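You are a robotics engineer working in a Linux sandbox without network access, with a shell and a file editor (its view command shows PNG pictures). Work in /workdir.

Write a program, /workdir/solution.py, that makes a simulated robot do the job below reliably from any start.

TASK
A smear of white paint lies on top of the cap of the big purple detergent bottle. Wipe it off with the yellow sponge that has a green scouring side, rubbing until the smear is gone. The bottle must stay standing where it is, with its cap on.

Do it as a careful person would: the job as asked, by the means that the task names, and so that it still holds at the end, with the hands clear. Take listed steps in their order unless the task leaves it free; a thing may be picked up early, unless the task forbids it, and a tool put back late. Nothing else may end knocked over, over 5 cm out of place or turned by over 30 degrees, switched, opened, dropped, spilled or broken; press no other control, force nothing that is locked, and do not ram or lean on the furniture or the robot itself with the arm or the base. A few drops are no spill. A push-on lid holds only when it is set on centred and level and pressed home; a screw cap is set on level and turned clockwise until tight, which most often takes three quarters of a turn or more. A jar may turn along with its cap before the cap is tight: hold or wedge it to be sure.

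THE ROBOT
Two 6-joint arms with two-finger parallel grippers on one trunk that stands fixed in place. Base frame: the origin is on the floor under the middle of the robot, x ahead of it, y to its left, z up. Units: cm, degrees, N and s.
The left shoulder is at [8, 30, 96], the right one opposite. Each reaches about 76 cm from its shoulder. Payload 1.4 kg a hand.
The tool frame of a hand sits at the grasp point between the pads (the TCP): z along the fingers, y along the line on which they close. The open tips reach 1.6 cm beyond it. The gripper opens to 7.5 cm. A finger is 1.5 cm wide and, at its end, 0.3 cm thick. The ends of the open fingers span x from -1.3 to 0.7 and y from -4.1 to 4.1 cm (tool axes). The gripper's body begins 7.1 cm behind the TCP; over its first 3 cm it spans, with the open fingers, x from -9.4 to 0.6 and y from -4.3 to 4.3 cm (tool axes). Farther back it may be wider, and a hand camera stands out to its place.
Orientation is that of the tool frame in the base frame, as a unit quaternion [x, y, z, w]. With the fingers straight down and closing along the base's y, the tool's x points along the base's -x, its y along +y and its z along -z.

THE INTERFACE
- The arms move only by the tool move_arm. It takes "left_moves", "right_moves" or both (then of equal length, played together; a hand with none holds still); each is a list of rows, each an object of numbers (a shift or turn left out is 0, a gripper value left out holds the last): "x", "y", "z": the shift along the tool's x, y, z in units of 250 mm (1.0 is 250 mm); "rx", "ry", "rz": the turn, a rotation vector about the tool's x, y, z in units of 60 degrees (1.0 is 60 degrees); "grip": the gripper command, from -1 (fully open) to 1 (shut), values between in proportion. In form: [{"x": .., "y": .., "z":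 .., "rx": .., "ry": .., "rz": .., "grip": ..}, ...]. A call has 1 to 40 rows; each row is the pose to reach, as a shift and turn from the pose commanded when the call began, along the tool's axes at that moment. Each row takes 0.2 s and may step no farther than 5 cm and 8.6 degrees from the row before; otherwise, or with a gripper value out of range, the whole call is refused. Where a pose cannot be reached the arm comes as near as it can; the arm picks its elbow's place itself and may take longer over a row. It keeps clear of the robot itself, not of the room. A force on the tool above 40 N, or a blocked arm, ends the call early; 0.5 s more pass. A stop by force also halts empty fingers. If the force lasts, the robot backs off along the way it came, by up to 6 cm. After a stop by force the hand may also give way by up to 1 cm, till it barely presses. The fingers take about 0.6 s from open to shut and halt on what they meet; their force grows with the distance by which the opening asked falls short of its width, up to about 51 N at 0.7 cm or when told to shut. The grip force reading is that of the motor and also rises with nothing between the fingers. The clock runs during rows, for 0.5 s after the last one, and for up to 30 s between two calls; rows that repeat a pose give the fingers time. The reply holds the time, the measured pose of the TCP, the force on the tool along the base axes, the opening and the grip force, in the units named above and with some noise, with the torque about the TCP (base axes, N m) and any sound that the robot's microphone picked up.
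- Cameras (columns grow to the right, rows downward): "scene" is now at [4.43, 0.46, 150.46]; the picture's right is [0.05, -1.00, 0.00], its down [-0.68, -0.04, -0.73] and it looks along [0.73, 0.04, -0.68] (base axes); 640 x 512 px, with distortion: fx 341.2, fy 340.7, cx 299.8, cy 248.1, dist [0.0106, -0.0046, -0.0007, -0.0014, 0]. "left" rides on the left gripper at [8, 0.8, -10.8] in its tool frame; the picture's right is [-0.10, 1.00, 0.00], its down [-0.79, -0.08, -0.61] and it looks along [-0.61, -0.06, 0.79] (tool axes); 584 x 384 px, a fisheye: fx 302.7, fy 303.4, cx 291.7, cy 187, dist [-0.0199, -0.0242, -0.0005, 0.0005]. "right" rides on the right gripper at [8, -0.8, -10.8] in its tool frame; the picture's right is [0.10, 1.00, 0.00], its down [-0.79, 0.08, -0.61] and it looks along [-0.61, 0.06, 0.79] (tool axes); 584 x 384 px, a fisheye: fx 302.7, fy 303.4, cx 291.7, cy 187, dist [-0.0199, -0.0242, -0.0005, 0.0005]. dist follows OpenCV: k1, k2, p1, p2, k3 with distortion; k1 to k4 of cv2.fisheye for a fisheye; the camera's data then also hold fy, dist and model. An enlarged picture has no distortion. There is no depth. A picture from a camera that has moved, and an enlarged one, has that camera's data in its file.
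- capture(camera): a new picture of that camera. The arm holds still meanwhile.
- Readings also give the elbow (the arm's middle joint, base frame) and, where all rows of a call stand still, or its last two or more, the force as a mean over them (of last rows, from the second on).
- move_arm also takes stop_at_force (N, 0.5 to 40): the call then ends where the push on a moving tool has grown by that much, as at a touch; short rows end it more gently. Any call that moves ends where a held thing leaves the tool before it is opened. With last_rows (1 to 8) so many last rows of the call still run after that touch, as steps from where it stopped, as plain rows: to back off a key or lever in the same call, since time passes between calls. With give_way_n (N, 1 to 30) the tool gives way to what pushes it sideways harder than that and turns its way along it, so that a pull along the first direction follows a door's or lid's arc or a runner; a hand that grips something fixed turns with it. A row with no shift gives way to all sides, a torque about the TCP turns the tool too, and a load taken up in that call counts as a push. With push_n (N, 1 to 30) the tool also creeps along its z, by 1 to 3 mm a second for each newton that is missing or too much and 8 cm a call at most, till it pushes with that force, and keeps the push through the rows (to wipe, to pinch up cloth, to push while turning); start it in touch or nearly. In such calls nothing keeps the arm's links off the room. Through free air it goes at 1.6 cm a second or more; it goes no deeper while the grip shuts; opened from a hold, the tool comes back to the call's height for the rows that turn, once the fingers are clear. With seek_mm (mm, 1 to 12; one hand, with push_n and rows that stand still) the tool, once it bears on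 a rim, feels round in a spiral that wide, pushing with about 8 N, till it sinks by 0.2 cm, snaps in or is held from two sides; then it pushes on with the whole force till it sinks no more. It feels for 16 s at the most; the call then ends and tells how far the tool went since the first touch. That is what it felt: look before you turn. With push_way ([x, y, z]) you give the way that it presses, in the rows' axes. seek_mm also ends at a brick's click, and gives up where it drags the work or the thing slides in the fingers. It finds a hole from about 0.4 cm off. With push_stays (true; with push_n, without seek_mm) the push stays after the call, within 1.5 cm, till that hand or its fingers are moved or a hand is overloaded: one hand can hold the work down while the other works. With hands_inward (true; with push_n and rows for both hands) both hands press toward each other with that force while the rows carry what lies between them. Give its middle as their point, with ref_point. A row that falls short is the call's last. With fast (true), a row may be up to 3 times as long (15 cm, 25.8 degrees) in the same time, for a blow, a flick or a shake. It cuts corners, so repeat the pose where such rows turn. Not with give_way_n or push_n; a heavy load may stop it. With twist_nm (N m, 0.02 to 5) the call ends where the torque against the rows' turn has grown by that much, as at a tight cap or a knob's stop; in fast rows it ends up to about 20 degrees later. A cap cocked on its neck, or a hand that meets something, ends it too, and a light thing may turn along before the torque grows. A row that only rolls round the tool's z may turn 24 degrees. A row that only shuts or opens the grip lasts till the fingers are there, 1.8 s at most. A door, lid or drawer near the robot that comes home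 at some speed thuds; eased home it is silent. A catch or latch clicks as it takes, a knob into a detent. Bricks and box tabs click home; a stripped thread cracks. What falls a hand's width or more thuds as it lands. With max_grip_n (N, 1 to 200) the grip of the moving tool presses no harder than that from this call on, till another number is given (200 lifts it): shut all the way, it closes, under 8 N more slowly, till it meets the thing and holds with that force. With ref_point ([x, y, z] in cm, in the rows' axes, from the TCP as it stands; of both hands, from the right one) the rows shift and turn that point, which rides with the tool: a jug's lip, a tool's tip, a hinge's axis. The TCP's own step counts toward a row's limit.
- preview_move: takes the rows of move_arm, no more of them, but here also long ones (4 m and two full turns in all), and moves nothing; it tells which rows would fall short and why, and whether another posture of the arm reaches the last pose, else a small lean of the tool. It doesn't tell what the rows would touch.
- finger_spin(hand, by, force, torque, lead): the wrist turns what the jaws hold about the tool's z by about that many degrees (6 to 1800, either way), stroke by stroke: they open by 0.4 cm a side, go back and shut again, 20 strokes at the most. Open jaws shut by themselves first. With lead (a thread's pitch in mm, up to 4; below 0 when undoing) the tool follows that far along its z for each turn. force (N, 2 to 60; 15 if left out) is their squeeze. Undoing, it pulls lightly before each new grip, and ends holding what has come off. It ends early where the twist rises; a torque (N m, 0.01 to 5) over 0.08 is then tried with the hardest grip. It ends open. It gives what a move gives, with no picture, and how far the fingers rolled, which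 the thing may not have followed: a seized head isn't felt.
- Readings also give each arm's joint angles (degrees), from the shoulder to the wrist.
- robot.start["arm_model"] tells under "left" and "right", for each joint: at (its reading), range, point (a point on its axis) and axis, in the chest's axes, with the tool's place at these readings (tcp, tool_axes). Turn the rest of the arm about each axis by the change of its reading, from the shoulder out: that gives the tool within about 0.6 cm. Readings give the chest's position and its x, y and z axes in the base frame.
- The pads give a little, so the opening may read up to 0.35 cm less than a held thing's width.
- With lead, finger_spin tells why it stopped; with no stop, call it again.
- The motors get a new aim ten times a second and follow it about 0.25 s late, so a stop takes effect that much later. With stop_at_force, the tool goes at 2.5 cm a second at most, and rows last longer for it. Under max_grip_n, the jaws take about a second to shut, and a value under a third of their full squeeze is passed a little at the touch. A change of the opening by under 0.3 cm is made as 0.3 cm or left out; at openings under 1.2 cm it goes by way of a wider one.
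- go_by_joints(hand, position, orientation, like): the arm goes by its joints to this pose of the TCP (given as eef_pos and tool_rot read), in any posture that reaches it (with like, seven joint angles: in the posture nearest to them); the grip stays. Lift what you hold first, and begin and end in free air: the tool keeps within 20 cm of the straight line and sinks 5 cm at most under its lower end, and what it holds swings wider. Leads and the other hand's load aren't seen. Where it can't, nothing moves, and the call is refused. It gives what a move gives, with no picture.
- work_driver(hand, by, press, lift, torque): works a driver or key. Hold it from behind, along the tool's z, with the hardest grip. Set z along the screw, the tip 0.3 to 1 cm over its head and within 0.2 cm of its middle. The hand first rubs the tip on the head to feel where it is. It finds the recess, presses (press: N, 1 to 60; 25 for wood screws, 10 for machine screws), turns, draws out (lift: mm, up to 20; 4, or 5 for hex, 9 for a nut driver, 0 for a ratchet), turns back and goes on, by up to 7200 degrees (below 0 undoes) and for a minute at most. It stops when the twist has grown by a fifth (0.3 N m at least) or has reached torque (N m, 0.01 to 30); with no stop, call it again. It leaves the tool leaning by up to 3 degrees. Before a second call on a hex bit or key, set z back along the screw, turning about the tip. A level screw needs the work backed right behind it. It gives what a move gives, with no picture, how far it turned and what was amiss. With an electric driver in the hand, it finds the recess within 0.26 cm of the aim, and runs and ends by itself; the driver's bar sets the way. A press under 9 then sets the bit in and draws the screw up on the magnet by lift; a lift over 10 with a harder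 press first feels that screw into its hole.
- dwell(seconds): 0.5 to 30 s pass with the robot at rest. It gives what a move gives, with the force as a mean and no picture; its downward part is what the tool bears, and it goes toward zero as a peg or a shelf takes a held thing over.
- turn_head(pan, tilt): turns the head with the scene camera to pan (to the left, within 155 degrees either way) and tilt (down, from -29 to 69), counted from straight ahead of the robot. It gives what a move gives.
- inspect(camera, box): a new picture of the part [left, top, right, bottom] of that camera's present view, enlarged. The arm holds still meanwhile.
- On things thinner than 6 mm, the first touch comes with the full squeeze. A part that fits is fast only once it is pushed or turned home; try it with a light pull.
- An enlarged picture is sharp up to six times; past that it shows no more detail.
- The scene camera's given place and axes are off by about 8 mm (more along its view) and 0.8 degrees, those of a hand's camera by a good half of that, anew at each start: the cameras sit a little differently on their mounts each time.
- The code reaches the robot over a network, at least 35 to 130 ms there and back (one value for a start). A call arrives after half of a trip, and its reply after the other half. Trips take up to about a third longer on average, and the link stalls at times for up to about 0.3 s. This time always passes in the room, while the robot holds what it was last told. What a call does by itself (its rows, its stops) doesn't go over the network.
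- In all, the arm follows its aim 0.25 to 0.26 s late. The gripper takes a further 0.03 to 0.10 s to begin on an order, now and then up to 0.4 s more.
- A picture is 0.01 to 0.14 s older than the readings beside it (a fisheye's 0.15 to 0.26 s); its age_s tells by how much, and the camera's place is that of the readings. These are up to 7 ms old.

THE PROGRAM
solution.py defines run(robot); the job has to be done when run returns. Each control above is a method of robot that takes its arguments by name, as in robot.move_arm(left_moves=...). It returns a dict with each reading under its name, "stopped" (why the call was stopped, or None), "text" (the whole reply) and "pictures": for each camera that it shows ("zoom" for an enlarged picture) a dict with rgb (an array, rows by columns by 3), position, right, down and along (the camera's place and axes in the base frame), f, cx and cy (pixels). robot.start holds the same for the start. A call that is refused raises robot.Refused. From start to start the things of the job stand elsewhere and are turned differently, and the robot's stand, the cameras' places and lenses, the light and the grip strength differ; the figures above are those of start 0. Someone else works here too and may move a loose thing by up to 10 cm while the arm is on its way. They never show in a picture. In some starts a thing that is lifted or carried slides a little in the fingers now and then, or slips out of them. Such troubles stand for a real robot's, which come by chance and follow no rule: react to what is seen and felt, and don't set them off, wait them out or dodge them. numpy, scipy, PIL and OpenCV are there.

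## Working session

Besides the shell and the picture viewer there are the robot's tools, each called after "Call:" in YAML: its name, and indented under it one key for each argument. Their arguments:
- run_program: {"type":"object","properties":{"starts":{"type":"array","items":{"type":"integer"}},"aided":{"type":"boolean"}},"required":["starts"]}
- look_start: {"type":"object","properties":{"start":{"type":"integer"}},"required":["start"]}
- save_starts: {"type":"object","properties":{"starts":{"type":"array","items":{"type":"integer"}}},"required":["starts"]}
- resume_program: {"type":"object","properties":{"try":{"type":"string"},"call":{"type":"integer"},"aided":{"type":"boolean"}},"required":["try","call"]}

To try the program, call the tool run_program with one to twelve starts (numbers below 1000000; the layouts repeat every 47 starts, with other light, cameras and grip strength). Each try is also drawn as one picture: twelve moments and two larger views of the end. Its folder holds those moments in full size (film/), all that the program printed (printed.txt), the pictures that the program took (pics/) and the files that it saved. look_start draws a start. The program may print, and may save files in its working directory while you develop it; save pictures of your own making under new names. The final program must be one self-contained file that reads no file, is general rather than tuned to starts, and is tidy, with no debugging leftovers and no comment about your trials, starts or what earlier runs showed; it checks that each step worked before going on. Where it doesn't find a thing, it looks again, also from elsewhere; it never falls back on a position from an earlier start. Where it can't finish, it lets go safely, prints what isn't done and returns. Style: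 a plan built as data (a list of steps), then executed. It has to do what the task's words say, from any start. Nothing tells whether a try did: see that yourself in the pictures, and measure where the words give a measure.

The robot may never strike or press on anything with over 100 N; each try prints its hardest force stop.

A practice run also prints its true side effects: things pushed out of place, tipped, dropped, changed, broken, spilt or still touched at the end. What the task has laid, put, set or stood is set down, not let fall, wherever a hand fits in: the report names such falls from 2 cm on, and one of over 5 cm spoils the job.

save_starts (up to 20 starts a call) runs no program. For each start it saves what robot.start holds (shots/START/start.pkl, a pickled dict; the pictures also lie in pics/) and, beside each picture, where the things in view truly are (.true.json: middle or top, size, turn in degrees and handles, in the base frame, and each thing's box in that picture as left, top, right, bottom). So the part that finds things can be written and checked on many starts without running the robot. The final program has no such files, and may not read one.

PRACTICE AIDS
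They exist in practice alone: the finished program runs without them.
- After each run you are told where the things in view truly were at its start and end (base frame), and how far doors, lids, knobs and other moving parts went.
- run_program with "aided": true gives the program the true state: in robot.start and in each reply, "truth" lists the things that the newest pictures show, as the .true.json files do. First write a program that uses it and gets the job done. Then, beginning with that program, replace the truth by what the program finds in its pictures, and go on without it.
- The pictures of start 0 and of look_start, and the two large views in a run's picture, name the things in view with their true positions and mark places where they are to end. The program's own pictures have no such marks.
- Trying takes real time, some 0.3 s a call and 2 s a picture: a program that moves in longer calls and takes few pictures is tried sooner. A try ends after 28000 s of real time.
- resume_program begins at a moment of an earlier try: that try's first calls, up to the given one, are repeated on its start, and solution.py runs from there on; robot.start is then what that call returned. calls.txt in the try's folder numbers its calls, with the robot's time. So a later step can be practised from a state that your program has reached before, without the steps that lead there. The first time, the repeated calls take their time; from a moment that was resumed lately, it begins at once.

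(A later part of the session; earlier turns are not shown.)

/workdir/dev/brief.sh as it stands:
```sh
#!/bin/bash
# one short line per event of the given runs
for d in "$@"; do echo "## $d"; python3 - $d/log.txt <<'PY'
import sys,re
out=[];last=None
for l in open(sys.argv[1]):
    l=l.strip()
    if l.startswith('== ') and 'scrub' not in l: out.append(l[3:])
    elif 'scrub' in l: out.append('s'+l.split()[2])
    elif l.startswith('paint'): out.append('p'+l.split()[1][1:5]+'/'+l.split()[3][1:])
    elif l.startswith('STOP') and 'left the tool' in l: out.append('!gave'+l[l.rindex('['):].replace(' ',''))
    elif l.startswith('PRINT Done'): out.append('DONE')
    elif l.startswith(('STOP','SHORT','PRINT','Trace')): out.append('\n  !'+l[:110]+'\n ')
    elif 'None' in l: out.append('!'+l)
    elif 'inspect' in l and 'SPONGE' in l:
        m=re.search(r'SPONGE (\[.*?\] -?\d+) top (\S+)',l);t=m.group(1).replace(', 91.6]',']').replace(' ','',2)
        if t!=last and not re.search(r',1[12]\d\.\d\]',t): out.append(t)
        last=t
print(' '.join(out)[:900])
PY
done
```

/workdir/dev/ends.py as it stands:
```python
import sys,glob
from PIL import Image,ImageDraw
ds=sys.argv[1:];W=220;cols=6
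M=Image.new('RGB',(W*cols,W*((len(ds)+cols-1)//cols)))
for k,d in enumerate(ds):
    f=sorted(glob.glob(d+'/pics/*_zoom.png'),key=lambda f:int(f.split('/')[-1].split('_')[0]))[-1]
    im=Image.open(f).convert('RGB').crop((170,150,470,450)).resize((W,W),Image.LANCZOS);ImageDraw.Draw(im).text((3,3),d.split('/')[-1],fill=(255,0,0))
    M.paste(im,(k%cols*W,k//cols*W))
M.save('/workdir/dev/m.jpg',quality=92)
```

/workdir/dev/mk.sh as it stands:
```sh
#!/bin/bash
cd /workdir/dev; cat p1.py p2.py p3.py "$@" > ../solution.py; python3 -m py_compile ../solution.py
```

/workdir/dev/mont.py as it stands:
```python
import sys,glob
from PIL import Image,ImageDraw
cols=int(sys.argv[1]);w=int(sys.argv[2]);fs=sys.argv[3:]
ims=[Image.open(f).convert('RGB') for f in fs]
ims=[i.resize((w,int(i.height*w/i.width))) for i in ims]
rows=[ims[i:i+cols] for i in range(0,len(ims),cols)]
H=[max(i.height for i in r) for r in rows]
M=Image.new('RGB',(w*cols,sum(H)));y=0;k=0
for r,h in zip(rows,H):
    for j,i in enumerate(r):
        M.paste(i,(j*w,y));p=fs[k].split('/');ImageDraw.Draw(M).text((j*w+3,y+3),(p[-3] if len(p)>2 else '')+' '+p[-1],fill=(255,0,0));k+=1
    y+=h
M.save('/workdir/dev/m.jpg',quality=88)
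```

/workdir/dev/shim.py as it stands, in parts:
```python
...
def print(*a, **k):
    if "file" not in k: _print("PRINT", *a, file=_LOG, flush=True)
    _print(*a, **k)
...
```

Call:
run_program:
  starts: [66,99,141,208,373,412,555,640,777,801,1234,5021]

```text
start 66: the program ran to its end; ended at 157 s after 114 calls; force stops 0; side effects: none; picture: runs/022_start66/film.png
truly, at the start (base frame, cm): sponge middle [63.9, 6.2, 91.6]; canvas patch middle [66.7, -32.7, 90.1], its own corners [[74.5, -41.0, 90.7], [75.0, -25.4, 90.1], [59.3, -24.7, 90.2], [58.8, -40.4, 90.1]], 100% lying open; laundry detergent middle [65.0, -10.0, 104.1], turned 90.0 degrees; acrylic paints drawer middle [68.9, -55.5, 70.3], slid to 0.0 (shut 0.0, open 35.0); lid middle [65.0, -10.0, 116.6], turned 90.0 degrees
truly, at the end (base frame, cm): sponge middle [60.3, 10.9, 91.6]; canvas patch middle [66.7, -32.7, 90.1], its own corners [[74.5, -41.0, 90.7], [75.0, -25.4, 90.1], [59.3, -24.7, 90.2], [58.8, -40.4, 90.1]], 100% lying open; laundry detergent middle [65.0, -10.0, 104.1], turned 90.0 degrees; lid middle [65.0, -10.0, 116.6], turned 90.0 degrees
truly, parts that move: acrylic paints drawer slides from 0 (shut) to 350 (open) mm: 0 at the start, 0 to 0 on the way, 0 at the end; small spray bottle trigger turns from 0 (shut) to 20 (open) degrees: -0 at the start, -0 to -0 on the way, -0 at the end; dyes cupboard door turns from 0 (shut) to 100 (open) degrees: 0 at the start, 0 to 0 on the way, 0 at the end
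Done: the cap is clean and the sponge is put back.

start 99: the program ran to its end; ended at 129 s after 88 calls; force stops 0; side effects: none; picture: runs/022_start99/film.png
truly, at the start (base frame, cm): sponge middle [63.4, 10.4, 91.6]; canvas patch middle [66.7, -32.7, 90.1], its own corners [[74.5, -41.0, 90.7], [75.0, -25.4, 90.1], [59.3, -24.7, 90.2], [58.8, -40.4, 90.1]], 100% lying open; laundry detergent middle [65.0, -10.0, 104.1], turned 90.0 degrees; acrylic paints drawer middle [68.9, -55.5, 70.3], slid to 0.0 (shut 0.0, open 35.0); lid middle [65.0, -10.0, 116.6], turned 90.0 degrees
truly, at the end (base frame, cm): sponge middle [63.7, 10.9, 91.6]; canvas patch middle [66.7, -32.7, 90.1], its own corners [[74.5, -41.0, 90.7], [75.0, -25.4, 90.1], [59.3, -24.7, 90.2], [58.8, -40.4, 90.1]], 100% lying open; laundry detergent middle [65.0, -10.0, 104.1], turned 90.0 degrees; lid middle [65.0, -10.0, 116.6], turned 90.0 degrees
truly, parts that move: acrylic paints drawer slides from 0 (shut) to 350 (open) mm: 0 at the start, 0 to 0 on the way, 0 at the end; small spray bottle trigger turns from 0 (shut) to 20 (open) degrees: -0 at the start, -0 to -0 on the way, -0 at the end; dyes cupboard door turns from 0 (shut) to 100 (open) degrees: 0 at the start, 0 to 0 on the way, 0 at the end
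Done: the cap is clean and the sponge is put back.

start 141: the program ran to its end; ended at 161 s after 114 calls; force stops 0; side effects: none; picture: runs/022_start141/film.png
truly, at the start (base frame, cm): sponge middle [53.5, 18.3, 91.6]; canvas patch middle [61.7, -27.7, 90.1], its own corners [[69.5, -36.0, 90.7], [70.0, -20.4, 90.1], [54.3, -19.7, 90.2], [53.8, -35.4, 90.1]], 100% lying open; laundry detergent middle [60.0, -5.0, 104.1], turned 90.0 degrees; acrylic paints drawer middle [63.9, -50.5, 70.3], slid to 0.0 (shut 0.0, open 35.0); dye bottle middle [59.0, 18.8, 56.2], turned -92.0 degrees; mixing dish middle [76.0, 7.0, 91.0], turned 90.0 degrees; lid middle [60.0, -5.0, 116.6], turned 90.0 degrees; teaspoon middle [80.0, -13.0, 90.7], turned 90.0 degrees
truly, at the end (base frame, cm): sponge middle [54.5, 18.3, 91.6]; canvas patch middle [61.7, -27.7, 90.1], its own corners [[69.5, -36.0, 90.7], [70.0, -20.4, 90.1], [54.3, -19.7, 90.2], [53.8, -35.4, 90.1]], 100% lying open; laundry detergent middle [60.0, -5.0, 104.1], turned 90.0 degrees; lid middle [60.0, -5.0, 116.6], turned 90.0 degrees
truly, parts that move: acrylic paints drawer slides from 0 (shut) to 350 (open) mm: 0 at the start, 0 to 0 on the way, 0 at the end; dyes cupboard door turns from 0 (shut) to 100 (open) degrees: 0 at the start, 0 to 0 on the way, 0 at the end; small spray bottle trigger turns from 0 (shut) to 20 (open) degrees: -0 at the start, -0 to -0 on the way, -0 at the end
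Done: the cap is clean and the sponge is put back.

start 208: the program ran to its end; ended at 124 s after 88 calls; force stops 0; side effects: none; picture: runs/022_start208/film.png
truly, at the start (base frame, cm): sponge middle [54.2, 6.1, 91.6]; canvas patch middle [56.7, -32.7, 90.1], its own corners [[64.5, -41.0, 90.7], [65.0, -25.4, 90.1], [49.3, -24.7, 90.2], [48.8, -40.4, 90.1]], 100% lying open; laundry detergent middle [55.0, -10.0, 104.1], turned 90.0 degrees; dye bottle middle [54.0, 13.8, 56.2], turned -92.0 degrees; mixing dish middle [71.0, 2.0, 91.0], turned 90.0 degrees; acrylic paints drawer middle [58.9, -55.5, 70.3], slid to 0.0 (shut 0.0, open 35.0); lid middle [55.0, -10.0, 116.6], turned 90.0 degrees
truly, at the end (base frame, cm): sponge middle [54.1, 6.1, 91.6]; canvas patch middle [56.7, -32.7, 90.1], its own corners [[64.5, -41.0, 90.7], [65.0, -25.4, 90.1], [49.3, -24.7, 90.2], [48.8, -40.4, 90.1]], 100% lying open; laundry detergent middle [55.0, -10.0, 104.1], turned 90.0 degrees; lid middle [55.0, -10.0, 116.6], turned 90.0 degrees; acrylic paints drawer middle [58.9, -55.5, 70.3], slid to 0.0 (shut 0.0, open 35.0); teaspoon middle [75.0, -18.0, 90.7], turned 90.0 degrees
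truly, parts that move: acrylic paints drawer slides from 0 (shut) to 350 (open) mm: 0 at the start, 0 to 0 on the way, 0 at the end; small spray bottle trigger turns from 0 (shut) to 20 (open) degrees: -0 at the start, -0 to -0 on the way, -0 at the end; dyes cupboard door turns from 0 (shut) to 100 (open) degrees: 0 at the start, 0 to 0 on the way, 0 at the end
Done: the cap is clean and the sponge is put back.

start 373: the program ran to its end; ended at 136 s after 91 calls; force stops 0; side effects: none; picture: runs/022_start373/film.png
truly, at the start (base frame, cm): sponge middle [63.7, 12.1, 91.6]; canvas patch middle [66.7, -32.7, 90.1], its own corners [[74.5, -41.0, 90.7], [75.0, -25.4, 90.1], [59.3, -24.7, 90.2], [58.8, -40.4, 90.1]], 100% lying open; laundry detergent middle [65.0, -10.0, 104.1], turned 90.0 degrees; acrylic paints drawer middle [68.9, -55.5, 70.3], slid to 0.0 (shut 0.0, open 35.0); lid middle [65.0, -10.0, 116.6], turned 90.0 degrees; dye bottle middle [64.0, 13.8, 56.2], turned -92.0 degrees
truly, at the end (base frame, cm): sponge middle [64.0, 12.3, 91.6]; canvas patch middle [66.7, -32.7, 90.1], its own corners [[74.5, -41.0, 90.7], [75.0, -25.4, 90.1], [59.3, -24.7, 90.2], [58.8, -40.4, 90.1]], 100% lying open; laundry detergent middle [65.0, -10.0, 104.1], turned 90.0 degrees; lid middle [65.0, -10.0, 116.6], turned 90.0 degrees
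truly, parts that move: acrylic paints drawer slides from 0 (shut) to 350 (open) mm: 0 at the start, 0 to 0 on the way, 0 at the end; small spray bottle trigger turns from 0 (shut) to 20 (open) degrees: -0 at the start, -0 to -0 on the way, -0 at the end; dyes cupboard door turns from 0 (shut) to 100 (open) degrees: 0 at the start, 0 to 0 on the way, 0 at the end
Done: the cap is clean and the sponge is put back.

start 412: the program ran to its end; ended at 163 s after 114 calls; force stops 0; side effects: none; picture: runs/022_start412/film.png
truly, at the start (base frame, cm): sponge middle [62.3, 14.6, 91.6]; canvas patch middle [61.7, -32.7, 90.1], its own corners [[69.5, -41.0, 90.7], [70.0, -25.4, 90.1], [54.3, -24.7, 90.2], [53.8, -40.4, 90.1]], 100% lying open; laundry detergent middle [60.0, -10.0, 104.1], turned 90.0 degrees; acrylic paints drawer middle [63.9, -55.5, 70.3], slid to 0.0 (shut 0.0, open 35.0); lid middle [60.0, -10.0, 116.6], turned 90.0 degrees; dye bottle middle [59.0, 13.8, 56.2], turned -92.0 degrees; teaspoon middle [80.0, -18.0, 90.7], turned 90.0 degrees
truly, at the end (base frame, cm): sponge middle [62.3, 14.0, 91.6]; canvas patch middle [61.7, -32.7, 90.1], its own corners [[69.5, -41.0, 90.7], [70.0, -25.4, 90.1], [54.3, -24.7, 90.2], [53.8, -40.4, 90.1]], 100% lying open; laundry detergent middle [60.0, -10.0, 104.1], turned 90.0 degrees; lid middle [60.0, -10.0, 116.6], turned 90.0 degrees
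truly, parts that move: acrylic paints drawer slides from 0 (shut) to 350 (open) mm: 0 at the start, 0 to 0 on the way, 0 at the end; small spray bottle trigger turns from 0 (shut) to 20 (open) degrees: -0 at the start, -0 to -0 on the way, -0 at the end; dyes cupboard door turns from 0 (shut) to 100 (open) degrees: 0 at the start, 0 to 0 on the way, 0 at the end
Done: the cap is clean and the sponge is put back.

start 555: the program ran to its end; ended at 129 s after 90 calls; force stops 0; side effects: none; picture: runs/022_start555/film.png
truly, at the start (base frame, cm): sponge middle [57.9, 15.1, 91.6]; canvas patch middle [61.7, -27.7, 90.1], its own corners [[69.5, -36.0, 90.7], [70.0, -20.4, 90.1], [54.3, -19.7, 90.2], [53.8, -35.4, 90.1]], 100% lying open; laundry detergent middle [60.0, -5.0, 104.1], turned 90.0 degrees; acrylic paints drawer middle [63.9, -50.5, 70.3], slid to 0.0 (shut 0.0, open 35.0); dye bottle middle [59.0, 18.8, 56.2], turned -92.0 degrees; mixing dish middle [76.0, 7.0, 91.0], turned 90.0 degrees; lid middle [60.0, -5.0, 116.6], turned 90.0 degrees; teaspoon middle [80.0, -13.0, 90.7], turned 90.0 degrees
truly, at the end (base frame, cm): sponge middle [58.5, 15.2, 91.6]; canvas patch middle [61.7, -27.7, 90.1], its own corners [[69.5, -36.0, 90.7], [70.0, -20.4, 90.1], [54.3, -19.7, 90.2], [53.8, -35.4, 90.1]], 100% lying open; laundry detergent middle [60.0, -5.0, 104.1], turned 90.0 degrees; lid middle [60.0, -5.0, 116.6], turned 90.0 degrees
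truly, parts that move: acrylic paints drawer slides from 0 (shut) to 350 (open) mm: 0 at the start, 0 to 0 on the way, 0 at the end; small spray bottle trigger turns from 0 (shut) to 20 (open) degrees: -0 at the start, -0 to -0 on the way, -0 at the end; dyes cupboard door turns from 0 (shut) to 100 (open) degrees: 0 at the start, 0 to 0 on the way, 0 at the end
Done: the cap is clean and the sponge is put back.

start 640: the program ran to its end; ended at 167 s after 119 calls; force stops 0; side effects: none; picture: runs/022_start640/film.png
truly, at the start (base frame, cm): sponge middle [52.4, 2.9, 91.6]; canvas patch middle [61.7, -37.7, 90.1], its own corners [[69.5, -46.0, 90.7], [70.0, -30.4, 90.1], [54.3, -29.7, 90.2], [53.8, -45.4, 90.1]], 100% lying open; laundry detergent middle [60.0, -15.0, 104.1], turned 90.0 degrees; lid middle [60.0, -15.0, 116.6], turned 90.0 degrees; teaspoon middle [80.0, -23.0, 90.7], turned 90.0 degrees; acrylic paints drawer middle [63.9, -60.5, 70.3], slid to 0.0 (shut 0.0, open 35.0); dye bottle middle [59.0, 8.8, 56.2], turned -92.0 degrees
truly, at the end (base frame, cm): sponge middle [53.4, 3.9, 91.6]; canvas patch middle [61.7, -37.7, 90.1], its own corners [[69.5, -46.0, 90.7], [70.0, -30.4, 90.1], [54.3, -29.7, 90.2], [53.8, -45.4, 90.1]], 100% lying open; laundry detergent middle [60.0, -15.0, 104.1], turned 90.0 degrees; lid middle [60.0, -15.0, 116.6], turned 90.0 degrees
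truly, parts that move: acrylic paints drawer slides from 0 (shut) to 350 (open) mm: 0 at the start, 0 to 0 on the way, 0 at the end; small spray bottle trigger turns from 0 (shut) to 20 (open) degrees: -0 at the start, -0 to -0 on the way, -0 at the end; dyes cupboard door turns from 0 (shut) to 100 (open) degrees: 0 at the start, 0 to 0 on the way, 0 at the end
Done: the cap is clean and the sponge is put back.

start 777: the program ran to its end; ended at 139 s after 92 calls; force stops 0; side effects: none; picture: runs/022_start777/film.png
truly, at the start (base frame, cm): sponge middle [51.3, 11.0, 91.6]; canvas patch middle [61.7, -37.7, 90.1], its own corners [[69.5, -46.0, 90.7], [70.0, -30.4, 90.1], [54.3, -29.7, 90.2], [53.8, -45.4, 90.1]], 100% lying open; laundry detergent middle [60.0, -15.0, 104.1], turned 90.0 degrees; lid middle [60.0, -15.0, 116.6], turned 90.0 degrees; teaspoon middle [80.0, -23.0, 90.7], turned 90.0 degrees; acrylic paints drawer middle [63.9, -60.5, 70.3], slid to 0.0 (shut 0.0, open 35.0); dye bottle middle [59.0, 8.8, 56.2], turned -92.0 degrees
truly, at the end (base frame, cm): sponge middle [51.4, 11.3, 91.6]; canvas patch middle [61.7, -37.7, 90.1], its own corners [[69.5, -46.0, 90.7], [70.0, -30.4, 90.1], [54.3, -29.7, 90.2], [53.8, -45.4, 90.1]], 100% lying open; laundry detergent middle [60.0, -15.0, 104.1], turned 90.0 degrees; lid middle [60.0, -15.0, 116.6], turned 90.0 degrees
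truly, parts that move: acrylic paints drawer slides from 0 (shut) to 350 (open) mm: 0 at the start, 0 to 0 on the way, 0 at the end; dyes cupboard door turns from 0 (shut) to 100 (open) degrees: 0 at the start, 0 to 0 on the way, 0 at the end
Done: the cap is clean and the sponge is put back.

start 801: the program ran to its end; ended at 169 s after 114 calls; force stops 0; side effects: none; picture: runs/022_start801/film.png
truly, at the start (base frame, cm): sponge middle [62.2, 18.0, 91.6]; canvas patch middle [61.7, -27.7, 90.1], its own corners [[69.5, -36.0, 90.7], [70.0, -20.4, 90.1], [54.3, -19.7, 90.2], [53.8, -35.4, 90.1]], 100% lying open; laundry detergent middle [60.0, -5.0, 104.1], turned 90.0 degrees; acrylic paints drawer middle [63.9, -50.5, 70.3], slid to 0.0 (shut 0.0, open 35.0); dye bottle middle [59.0, 18.8, 56.2], turned -92.0 degrees; lid middle [60.0, -5.0, 116.6], turned 90.0 degrees; mixing dish middle [76.0, 7.0, 91.0], turned 90.0 degrees; teaspoon middle [80.0, -13.0, 90.7], turned 90.0 degrees
truly, at the end (base frame, cm): sponge middle [62.6, 17.5, 91.6]; canvas patch middle [61.7, -27.7, 90.1], its own corners [[69.5, -36.0, 90.7], [70.0, -20.4, 90.1], [54.3, -19.7, 90.2], [53.8, -35.4, 90.1]], 100% lying open; laundry detergent middle [60.0, -5.0, 104.1], turned 90.0 degrees; lid middle [60.0, -5.0, 116.6], turned 90.0 degrees; acrylic paints drawer middle [63.9, -50.5, 70.3], slid to 0.0 (shut 0.0, open 35.0)
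truly, parts that move: acrylic paints drawer slides from 0 (shut) to 350 (open) mm: 0 at the start, 0 to 0 on the way, 0 at the end; small spray bottle trigger turns from 0 (shut) to 20 (open) degrees: -0 at the start, -0 to -0 on the way, -0 at the end; dyes cupboard door turns from 0 (shut) to 100 (open) degrees: 0 at the start, 0 to 0 on the way, 0 at the end
Done: the cap is clean and the sponge is put back.

start 1234: the program ran to its end; ended at 203 s after 153 calls; force stops 0; side effects: none; picture: runs/022_start1234/film.png
truly, at the start (base frame, cm): sponge middle [67.2, 5.9, 91.6]; canvas patch middle [66.7, -32.7, 90.1], its own corners [[74.5, -41.0, 90.7], [75.0, -25.4, 90.1], [59.3, -24.7, 90.2], [58.8, -40.4, 90.1]], 100% lying open; laundry detergent middle [65.0, -10.0, 104.1], turned 90.0 degrees; acrylic paints drawer middle [68.9, -55.5, 70.3], slid to 0.0 (shut 0.0, open 35.0); lid middle [65.0, -10.0, 116.6], turned 90.0 degrees; dye bottle middle [64.0, 13.8, 56.2], turned -92.0 degrees
truly, at the end (base frame, cm): sponge middle [64.1, 6.9, 91.6]; canvas patch middle [66.7, -32.7, 90.1], its own corners [[74.5, -41.0, 90.7], [75.0, -25.4, 90.1], [59.3, -24.7, 90.2], [58.8, -40.4, 90.1]], 100% lying open; laundry detergent middle [65.0, -10.0, 104.1], turned 90.0 degrees; lid middle [65.0, -10.0, 116.6], turned 90.0 degrees
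truly, parts that move: acrylic paints drawer slides from 0 (shut) to 350 (open) mm: 0 at the start, 0 to 0 on the way, 0 at the end; small spray bottle trigger turns from 0 (shut) to 20 (open) degrees: -0 at the start, -0 to -0 on the way, -0 at the end; dyes cupboard door turns from 0 (shut) to 100 (open) degrees: 0 at the start, 0 to 0 on the way, 0 at the end
Could not carry the sponge over the cap: the sponge keeps slipping in the right hand
Done: the cap is clean and the sponge is put back.

start 5021: the program ran to its end; ended at 127 s after 89 calls; force stops 0; side effects: none; picture: runs/022_start5021/film.png
truly, at the start (base frame, cm): sponge middle [59.0, 14.4, 91.6]; canvas patch middle [61.7, -27.7, 90.1], its own corners [[69.5, -36.0, 90.7], [70.0, -20.4, 90.1], [54.3, -19.7, 90.2], [53.8, -35.4, 90.1]], 100% lying open; laundry detergent middle [60.0, -5.0, 104.1], turned 90.0 degrees; acrylic paints drawer middle [63.9, -50.5, 70.3], slid to 0.0 (shut 0.0, open 35.0); dye bottle middle [59.0, 18.8, 56.2], turned -92.0 degrees; mixing dish middle [76.0, 7.0, 91.0], turned 90.0 degrees; lid middle [60.0, -5.0, 116.6], turned 90.0 degrees; teaspoon middle [80.0, -13.0, 90.7], turned 90.0 degrees
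truly, at the end (base frame, cm): sponge middle [59.2, 14.2, 91.6]; canvas patch middle [61.7, -27.7, 90.1], its own corners [[69.5, -36.0, 90.7], [70.0, -20.4, 90.1], [54.3, -19.7, 90.2], [53.8, -35.4, 90.1]], 100% lying open; laundry detergent middle [60.0, -5.0, 104.1], turned 90.0 degrees; lid middle [60.0, -5.0, 116.6], turned 90.0 degrees; acrylic paints drawer middle [63.9, -50.5, 70.3], slid to 0.0 (shut 0.0, open 35.0)
truly, parts that move: acrylic paints drawer slides from 0 (shut) to 350 (open) mm: 0 at the start, 0 to 0 on the way, 0 at the end; small spray bottle trigger turns from 0 (shut) to 20 (open) degrees: -0 at the start, -0 to -0 on the way, -0 at the end; dyes cupboard door turns from 0 (shut) to 100 (open) degrees: 0 at the start, 0 to 0 on the way, 0 at the end
Done: the cap is clean and the sponge is put back.
```

```bash
cd /workdir/runs; ../dev/brief.sh 022_*; python3 ../dev/ends.py 022_*
```

```text
## 022_start1234
p.940/.468 tips r0 t-38 p4 tips r0 t-38 p4 tips r60 t0 p6 tips r0 t-38 p4 lift_over !gave[4.41,6.1,7.49,0.2] !gave[7.49,0.0,4.64,7.8] p.933/.445 !gave[7.49,0.1,4.64,8.4] !gave[7.49,0.1,4.6,7.5] !gave[7.49,0.0,3.78,14.2] 
  !PRINT Could not carry the sponge over the cap: the sponge keeps slipping in the right hand
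  withdraw p.934/.446 !gave[7.49,0.0,4.37,10.5] p.936/.443 s1.0 p.000/.046 s1.0 p.000/.043 lift_over tips r0 t21 p0 p.000/.043 DONE
## 022_start141
p.943/.464 tips r0 t60 p2 lift_over p.942/.449 s1.0 p.000/.051 s1.0 p.000/.049 lift_over tips r0 t-22 p0 p.000/.047 DONE
## 022_start208
p.928/.462 lift_over p.923/.438 s1.0 p.000/.051 s1.0 p.000/.051 lift_over p.000/.052 DONE
## 022_start373
p.934/.456 lift_over !gave[4.45,5.6,7.5,0.0] !gave[7.5,0.1,4.42,9.7] p.926/.435 s1.0 p.000/.048 s1.0 p.000/.044 lift_over !gave[4.49,5.8,7.5,0.0] p.000/.045 DONE
## 022_start412
p.950/.471 tips r0 t-60 p2 lift_over !gave[4.5,6.3,7.5,0.1] p.947/.452 s1.0 p.000/.047 s1.0 p.000/.045 lift_over !gave[4.51,5.8,7.47,0.1] tips r0 t52 p0 p.000/.045 DONE
## 022_start5021
p.947/.463 lift_over p.943/.442 s1.0 p.000/.044 s1.0 p.000/.043 lift_over p.000/.043 DONE
## 022_start555
p.941/.478 lift_over p.942/.459 s1.0 p.000/.051 s1.0 p.000/.049 lift_over p.000/.050 DONE
## 022_start640
p.939/.464 tips r0 t60 p2 lift_over p.935/.443 s1.0 p.000/.045 s1.0 p.000/.042 lift_over tips r0 t-42 p0 p.000/.042 DONE
## 022_start66
p.951/.481 tips r0 t-29 p4 lift_over !gave[4.45,6.1,7.51,0.1] !gave[7.45,0.0,4.45,7.8] p.949/.463 s1.0 p.000/.053 s1.0 p.000/.051 lift_over tips r0 t54 p0 p.000/.052 DONE
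## 022_start777
p.925/.458 lift_over !gave[4.51,7.2,7.5,0.0] !gave[7.5,0.0,4.45,8.6] p.920/.437 s1.0 p.000/.046 s1.0 p.000/.043 !fit_sponge None lift_over !gave[4.48,6.7,7.5,0.2] !fit_sponge None p.000/.043 DONE
## 022_start801
p.939/.461 tips r0 t-60 p2 lift_over p.932/.440 s1.0 p.000/.048 s1.0 p.000/.046 lift_over !gave[4.47,6.2,7.47,0.0] tips r0 t42 p0 p.000/.045 DONE
## 022_start99
p.944/.474 lift_over !gave[7.44,0.0,4.44,10.3] p.939/.452 s1.0 p.000/.061 s1.0 p.000/.058 lift_over p.000/.059 DONE
```

View /workdir/dev/m.jpg

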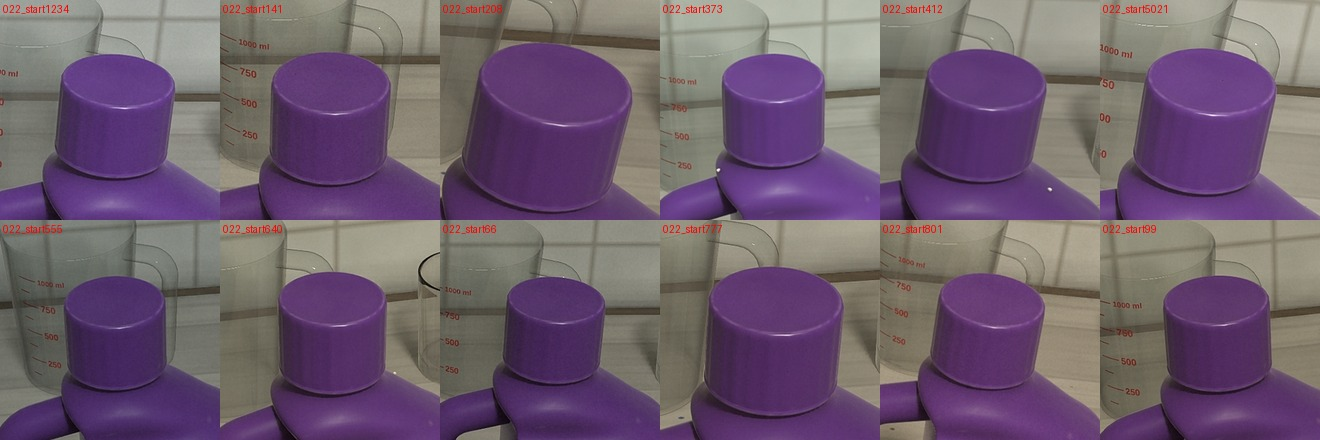

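```bash
cd /workdir/runs; grep -vE 'capture|inspect|grip ' 022_start66/log.txt | awk '/==== take/{s=1} /==== put_back/{s=0} !s' | grep -E '==|fit_sponge|relocate|STOP' | cut -c1-130; echo; awk '/==== take/{s=1} /withdraw/{n++} s&&!n' 022_start1234/log.txt | grep -vE 'capture|inspect' | cut -c1-190 | tail -14
```

```text
==== prepare
==== survey
     fit_sponge [64.4  7.  92.9] h7.8 up[ 1.  -0.5 57.3] green up
==== bring
== tips r0 t-29 p4
     fit_sponge [64.3  5.7 92.5] h5.1 up[-0.7  1.  57.3] green up
     relocate by [0.1 1.3 0.5] offset[0.1 0.9 0.6] tilt[1.  0.7 2.8] pose[ 58.8   9.  101.4]
     fit_sponge [61.7  8.1 92.4] h162.5 up[ 0.2 -0.4 57.3] green up
== lift_over
     fit_sponge [61.2  7.8 93.1] h161.0 up[-0.2  0.3 57.3] green up
     relocate by [ 0.1  0.1 -0.2] offset[0.1 0.8 0.4] tilt[1.3 0.9 4.3] pose[54.1 10.3 99.4]
     fit_sponge [61.2  7.9 92.9] h162.4 up[ 0.2 -0.1 57.3] green up
     relocate by [ 0.  0. -0.] offset[0.2 0.8 0.4] tilt[1.2 0.7 4.4] pose[55.7  9.7 96.2]
  STOP stopped in row 1 (left hand): the held thing left the tool; the commanded pose is now the measured one [4.45, 6.1, 7.51, 0.
     fit_sponge [57.3  7.4 92.9] h8.8 up[ 0.9 -0.4 57.3] green up
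==== put_back
     fit_sponge [58.   7.  92.9] h9.4 up[ 1.  -0.3 57.3] green up
== lift_over
     fit_sponge [57.8  6.8 92.3] h10.4 up[ 2.2  1.6 57.2] green up
     relocate by [0.2 0.1 0.7] offset[0.1 0.9 0.7] tilt[ 2.7 -1.6  3.4] pose[ 50.7   5.7 100. ]
     fit_sponge [57.9  6.8 92.9] h9.3 up[ 0.2  0.2 57.3] green up
     relocate by [0.1 0.2 0. ] offset[0.2 1.  0.7] tilt[ 2.9 -1.8  3.5] pose[52.7  6.3 96.5]
     fit_sponge [60.3 11.9 92.5] h133.9 up[ 0.6 -0.2 57.3] green up
== tips r0 t54 p0
     fit_sponge [60.3 12.5 93. ] h133.6 up[-4.3 -3.2 57. ] green up
     relocate by [-0.4 -0.7 -0.1] offset[0.3 0.7 0.8] tilt[-0.2  2.6  3.7] pose[ 55.6  15.9 100.2]
     fit_sponge [61.1 11.7 92.5] h5.3 up[ 0.5 -1.3 57.3] green up
==== verify

     relocate by [0.1 0.1 0.1] offset[-1.8 -0.8  2. ] tilt[0. 0. 0.] pose[49.9  4.6 91.9]
  [61] t66 r play goal[56.9  5.5 91.7] off[0.2 0.  0.3] rot[ 0.5 -0.7  0.3] lag[-0.1 -0.3 -0. ] w7.49 g0.1 room11.0
  STOP stopped in row 1 (right hand): the held thing left the tool; the commanded pose is now the measured one [7.49, 0.0, 4.64, 7.8]
  [62] t68 r grip goal[57.1  5.5 92.1] off[0. 0. 0.] rot[0. 0. 0.] lag[0. 0. 0.] w4.64 g7.8 room11.2
==== reach_cap
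     fit_cap [ 64.6 -11.1 118.9]
     paint 0.9332 haze 0.445
  STOP stopped in row 1 (right hand): the held thing left the tool; the commanded pose is now the measured one [7.49, 0.1, 4.64, 8.4]
  [65] t68 r play goal[57.1  5.5 92.2] off[0. 0. 0.] rot[0. 0. 0.] lag[0. 0. 0.] w4.64 g8.4 room11.2
  STOP stopped in row 3 (right hand): the held thing left the tool; the commanded pose is now the measured one [7.49, 0.1, 4.6, 7.5]
  [66] t70 r play goal[56.9  5.5 93.1] off[0. 0. 0.] rot[0. 0. 0.] lag[0. 0. 0.] w4.6 g7.5 room11.2
  STOP stopped in row 3 (right hand): the held thing left the tool; the commanded pose is now the measured one [7.49, 0.0, 3.78, 14.2]
  [67] t72 r play goal[56.9  5.3 94.8] off[0. 0. 0.] rot[0. 0. 0.] lag[0. 0. 0.] w3.78 g14.2 room11.2
PRINT Could not carry the sponge over the cap: the sponge keeps slipping in the right hand
```

```bash
cd /workdir/runs; awk '/==== put_back/{s=1} /== tips r0 t54/{s=0} s' 022_start66/log.txt | grep -E 'play|grip|swing|STOP|SHORT' | cut -c1-150; cat > ../solution.py <<'E'
def run(robot):
    print(robot.start["text"])
    robot.capture(camera="right")
    w=robot.capture(camera="scene")["pictures"]["scene"]
    import numpy as np
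    d=np.array([57,5.5,94])-w["position"];u=w["cx"]+w["f"]*(d@w["right"])/(d@w["along"]);v=w["cy"]+w["f"]*(d@w["down"])/(d@w["along"])
    robot.inspect(camera="scene",box=[int(u-53),int(v-42),int(u+53),int(v+42)])
    for k in range(3):
        r=robot.move_arm(right_moves=[{"x":-0.04},{"x":-0.08}]);print(r["stopped"],r["right_gripper_width"],r["right_finger_force"])
    robot.capture(camera="right")
E
```

```text
  [85] t126 l swing goal[ 49.2   5.4 103.4] off[0. 0. 0.] rot[0. 0. 0.] lag[0. 0. 0.] w7.45 g0.0 room5.3
  [86] t128 l play goal[50.5  5.7 99.1] off[ 0.2 -0.   0.6] rot[-0.2 -0.6  0.3] lag[ 0.2 -0.   0.6] w7.45 g0.1 room7.0
  [88] t130 l play goal[52.5  6.  96.9] off[ 0.1  0.1 -0.5] rot[ 0.4  0.5 -0. ] lag[0.3 0.1 0.1] w7.45 g0.2 room6.5
  [90] t131 l play goal[55.5  6.5 93.6] off[-0.  -0.1  0.3] rot[-0.1 -0.5  0.3] lag[ 0.3 -0.   0.4] w7.45 g0.1 room6.0
  [91] t132 l grip goal[55.5  6.5 93.6] off[ 0.  -0.2  0.3] rot[-0.2 -0.6  0.3] lag[ 0.3 -0.   0.4] w4.56 g5.8 room6.0
  [92] t133 l play goal[55.5  6.5 97.1] off[-0.1  0.  -0.2] rot[ 0.1 -0.2  0.4] lag[ 0.2  0.1 -0.2] w4.56 g5.1 room4.5
  [93] t135 l play goal[61.9  7.1 97.1] off[ 0.  -0.2  0.5] rot[-0.5 -1.2  0.3] lag[ 0.4 -0.1  0.6] w4.56 g4.6 room0.9
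  [94] t136 l play goal[61.9  7.1 93.6] off[ 0.2 -0.2  0.4] rot[-0.3 -0.7  0.4] lag[ 0.5 -0.1  0.5] w4.56 g6.1 room2.3
  [95] t137 l grip goal[61.9  7.1 93.6] off[ 0.2 -0.1  0.3] rot[-0.2 -0.5  0.3] lag[ 0.5 -0.   0.4] w7.45 g0.0 room2.3
  [96] t138 l play goal[ 58.5   7.2 100.3] off[ 0.   0.3 -1.6] rot[ 0.5  1.3 -0. ] lag[ 0.3  0.4 -1.6] w7.45 g0.0 room2.2
  [97] t140 l swing goal[ 36.1  39.1 100. ] off[0. 0. 0.] rot[0. 0. 0.] lag[0. 0. 0.] w7.45 g0.1 room4.8
```

Call:
resume_program:
  try: "022_start1234"
  call: 67

```text
start 1234: the program ran to its end; ended at 76 s after 7 calls; force stops 0; side effects: sponge is still touched; picture: runs/023_start1234/film.png
truly, at the start (base frame, cm): sponge middle [67.2, 5.9, 91.6]; canvas patch middle [66.7, -32.7, 90.1], its own corners [[74.5, -41.0, 90.7], [75.0, -25.4, 90.1], [59.3, -24.7, 90.2], [58.8, -40.4, 90.1]], 100% lying open; laundry detergent middle [65.0, -10.0, 104.1], turned 90.0 degrees; acrylic paints drawer middle [68.9, -55.5, 70.3], slid to 0.0 (shut 0.0, open 35.0); lid middle [65.0, -10.0, 116.6], turned 90.0 degrees; dye bottle middle [64.0, 13.8, 56.2], turned -92.0 degrees
truly, at the end (base frame, cm): sponge middle [56.5, 6.3, 94.6]; laundry detergent middle [65.0, -10.0, 104.1], turned 90.0 degrees; mixing dish middle [81.0, 2.0, 91.0], turned 90.0 degrees; lid middle [65.0, -10.0, 116.6], turned 90.0 degrees; teaspoon middle [85.0, -18.0, 90.7], turned 90.0 degrees; canvas patch middle [66.7, -32.7, 90.1], its own corners [[74.5, -41.0, 90.7], [75.0, -25.4, 90.1], [59.3, -24.7, 90.2], [58.8, -40.4, 90.1]], 100% lying open; dye bottle middle [64.0, 13.8, 56.2], turned -92.0 degrees
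truly, parts that move: acrylic paints drawer slides from 0 (shut) to 350 (open) mm: 0 at the start, 0 to 0 on the way, 0 at the end; small spray bottle trigger turns from 0 (shut) to 20 (open) degrees: -0 at the start, -0 to -0 on the way, -0 at the end; dyes cupboard door turns from 0 (shut) to 100 (open) degrees: 0 at the start, 0 to 0 on the way, 0 at the end
t: 71.6
left_eef_pos: [36.55, 39.78, 99.97]
left_tool_rot: [0.007, 0.995, 0.036, 0.089]
left_wrist_force: [0.8, -0.6, -0.2]
left_torque: [-0.02, 0.01, 0.03]
left_gripper_width: 7.49
left_finger_force: 0.1
left_joint angles: [-14.9, 9.8, 0.0, 88.7, 70.6, 91.4, -15.9]
left_elbow: [12.3, 31.7, 122.01]
right_eef_pos: [58.78, 6.08, 92.82]
right_tool_rot: [-0.064, 0.736, 0.056, 0.672]
right_wrist_force: [-0.1, 1.1, -1.2]
right_torque: [0.05, -0.02, 0.02]
right_gripper_width: 3.78
right_finger_force: 13.8
right_joint angles: [42.1, 47.7, 0.0, 90.5, -42.0, 122.1, 3.1]
right_elbow: [21.99, -15.61, 113.79]
right joints allow a turn about the tool's z of: [110.0, -120.0]
chest position: [0.01, 0.0, 96.01]
chest axes: [[1.0, 0.0, 0.0], [0.0, 1.0, 0.0], [0.0, 0.0, 1.0]]
head pan, tilt: [-0.4, 36.2]
stopped in row 3 (right hand): the held thing left the tool; the commanded pose is now the measured one
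stopped in row 2 (right hand): the held thing left the tool; the commanded pose is now the measured one 4.64 8.5
stopped in row 1 (right hand): the held thing left the tool; the commanded pose is now the measured one 4.64 9.4
None 4.64 9.3
```

```bash
cd /workdir/dev; ./mk.sh shim.py; cd ../runs; d=$(ls | tail -1); ls $d/pics | grep png | tail -5; python3 ../dev/mont.py 3 440 $(ls $d/pics/*.png | tail -4 | grep -v scene)
```

```text
081_right.png
082_scene.png
083_zoom.png
087_right.png
```

View /workdir/dev/m.jpg

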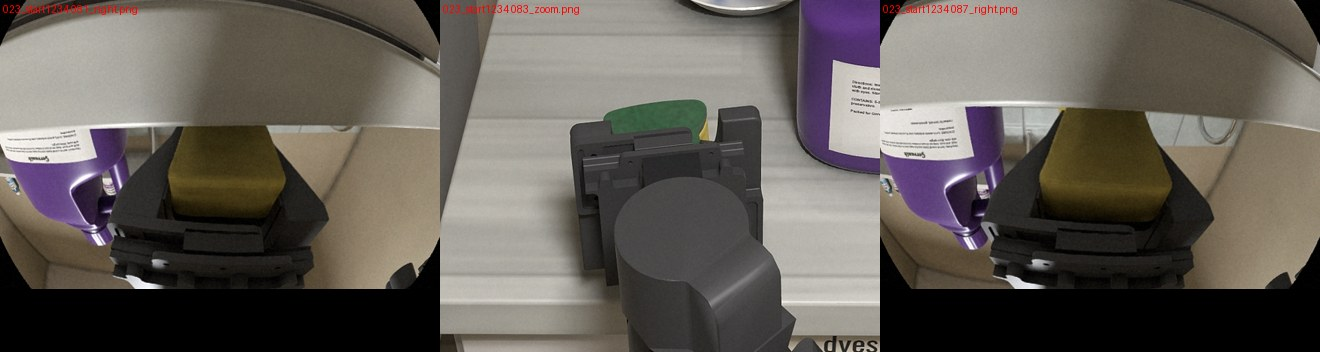

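```bash
cd /workdir; cat > solution.py <<'E'
def run(robot):
    r=robot.capture(camera="left")
    r=robot.capture(camera="scene")
    print(r["left_eef_pos"],[ (x["centre"],x["corners"]) for x in r["truth"] if x["name"]=="sponge"])
E
```

```text
(no output)
```

Call:
resume_program:
  try: "022_start66"
  call: 96
  aided: true

```text
start 66: the program crashed; ended at 139 s after 2 calls; force stops 0; side effects: sponge is still touched; picture: runs/024_start66/film.png
truly, at the start (base frame, cm): sponge middle [63.9, 6.2, 91.6]; canvas patch middle [66.7, -32.7, 90.1], its own corners [[74.5, -41.0, 90.7], [75.0, -25.4, 90.1], [59.3, -24.7, 90.2], [58.8, -40.4, 90.1]], 100% lying open; laundry detergent middle [65.0, -10.0, 104.1], turned 90.0 degrees; acrylic paints drawer middle [68.9, -55.5, 70.3], slid to 0.0 (shut 0.0, open 35.0); lid middle [65.0, -10.0, 116.6], turned 90.0 degrees
truly, at the end (base frame, cm): sponge middle [61.7, 6.2, 92.9]; laundry detergent middle [65.0, -10.0, 104.1], turned 90.0 degrees; mixing dish middle [81.0, 2.0, 91.0], turned 90.0 degrees; lid middle [65.0, -10.0, 116.6], turned 90.0 degrees; canvas patch middle [66.7, -32.7, 90.1], its own corners [[74.5, -41.0, 90.7], [75.0, -25.4, 90.1], [59.3, -24.7, 90.2], [58.8, -40.4, 90.1]], 100% lying open; small spray bottle middle [103.0, 10.0, 101.2], turned -90.0 degrees
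truly, parts that move: acrylic paints drawer slides from 0 (shut) to 350 (open) mm: 0 at the start, 0 to 0 on the way, 0 at the end; small spray bottle trigger turns from 0 (shut) to 20 (open) degrees: -0 at the start, -0 to -0 on the way, -0 at the end; dyes cupboard door turns from 0 (shut) to 100 (open) degrees: 0 at the start, 0 to 0 on the way, 0 at the end
Traceback (most recent call last):
  File "solution.py", line 4, in run
    print(r["left_eef_pos"],[ (x["centre"],x["corners"]) for x in r["truth"] if x["name"]=="sponge"])
          ~^^^^^^^^^^^^^^^^
KeyError: 'left_eef_pos'
```

```bash
cd /workdir/dev; ./mk.sh shim.py; cd ../runs; d=$(ls | tail -1); ls $d/pics | grep png | tail -3; python3 ../dev/mont.py 2 500 $(ls $d/pics/*.png | tail -2)
```

```text
117_left.png
118_scene.png
```

View /workdir/dev/m.jpg

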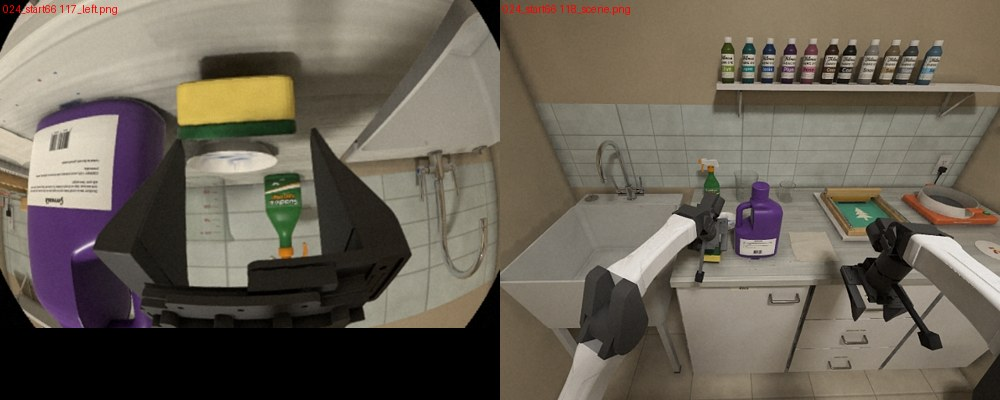

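```bash
cd /workdir; cat > solution.py <<'E'
import numpy as np
from scipy.spatial.transform import Rotation as Ro
def run(robot):
    def T(tag,r=None):
        c=robot.capture(camera="left")
        s=robot.capture(camera="scene")
        print(tag,r and (r["left_eef_pos"],r["left_gripper_width"],r["left_finger_force"],r["stopped"]),[(x["centre"],x["top_z"]) for x in s["truth"]+c["truth"] if x["name"]=="sponge"][:1])
    T("held",robot.start)
    T("open",robot.move_arm(left_moves=[{"grip":-1}]))
    T("back2",robot.move_arm(left_moves=[{"z":-0.04},{"z":-0.08}]))
    T("back4",robot.move_arm(left_moves=[{"z":-0.04},{"z":-0.08}]))
    T("back6",robot.move_arm(left_moves=[{"z":-0.04},{"z":-0.08}]))
    T("back8",robot.move_arm(left_moves=[{"z":-0.04},{"z":-0.08}]))
E
```

```text
(no output)
```

Call:
resume_program:
  try: "022_start66"
  call: 94
  aided: true

```text
start 66: the program ran to its end; ended at 142 s after 17 calls; force stops 0; side effects: none; picture: runs/025_start66/film.png
truly, at the start (base frame, cm): sponge middle [63.9, 6.2, 91.6]; canvas patch middle [66.7, -32.7, 90.1], its own corners [[74.5, -41.0, 90.7], [75.0, -25.4, 90.1], [59.3, -24.7, 90.2], [58.8, -40.4, 90.1]], 100% lying open; laundry detergent middle [65.0, -10.0, 104.1], turned 90.0 degrees; acrylic paints drawer middle [68.9, -55.5, 70.3], slid to 0.0 (shut 0.0, open 35.0); lid middle [65.0, -10.0, 116.6], turned 90.0 degrees
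truly, at the end (base frame, cm): sponge middle [63.7, 6.2, 91.6]; laundry detergent middle [65.0, -10.0, 104.1], turned 90.0 degrees; mixing dish middle [81.0, 2.0, 91.0], turned 90.0 degrees; lid middle [65.0, -10.0, 116.6], turned 90.0 degrees; canvas patch middle [66.7, -32.7, 90.1], its own corners [[74.5, -41.0, 90.7], [75.0, -25.4, 90.1], [59.3, -24.7, 90.2], [58.8, -40.4, 90.1]], 100% lying open
truly, parts that move: acrylic paints drawer slides from 0 (shut) to 350 (open) mm: 0 at the start, 0 to 0 on the way, 0 at the end; small spray bottle trigger turns from 0 (shut) to 20 (open) degrees: -0 at the start, -0 to -0 on the way, -0 at the end; dyes cupboard door turns from 0 (shut) to 100 (open) degrees: 0 at the start, 0 to 0 on the way, 0 at the end
held ([61.93, 5.89, 93.32], 4.56, 6.5, None) [([63.9, 6.0, 91.6], 93.2)]
open ([61.87, 5.94, 93.18], 7.45, 0.0, None) [([63.9, 6.0, 91.6], 93.2)]
back2 ([60.29, 6.49, 93.26], 7.45, 0.0, None) [([63.8, 6.1, 91.6], 93.2)]
back4 ([59.03, 6.91, 94.89], 7.45, 0.1, None) [([63.7, 6.2, 91.6], 93.2)]
back6 ([57.91, 6.97, 96.51], 7.45, 0.1, None) [([63.7, 6.2, 91.6], 93.2)]
back8 ([56.77, 7.01, 98.15], 7.45, 0.0, None) [([63.7, 6.2, 91.6], 93.2)]
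```

```bash
cd /workdir/dev; ./mk.sh shim.py; cd ../runs; d=$(ls | tail -1); python3 ../dev/mont.py 3 440 $(ls $d/pics/*left.png | tail -6)
```

```text
(no output)
```

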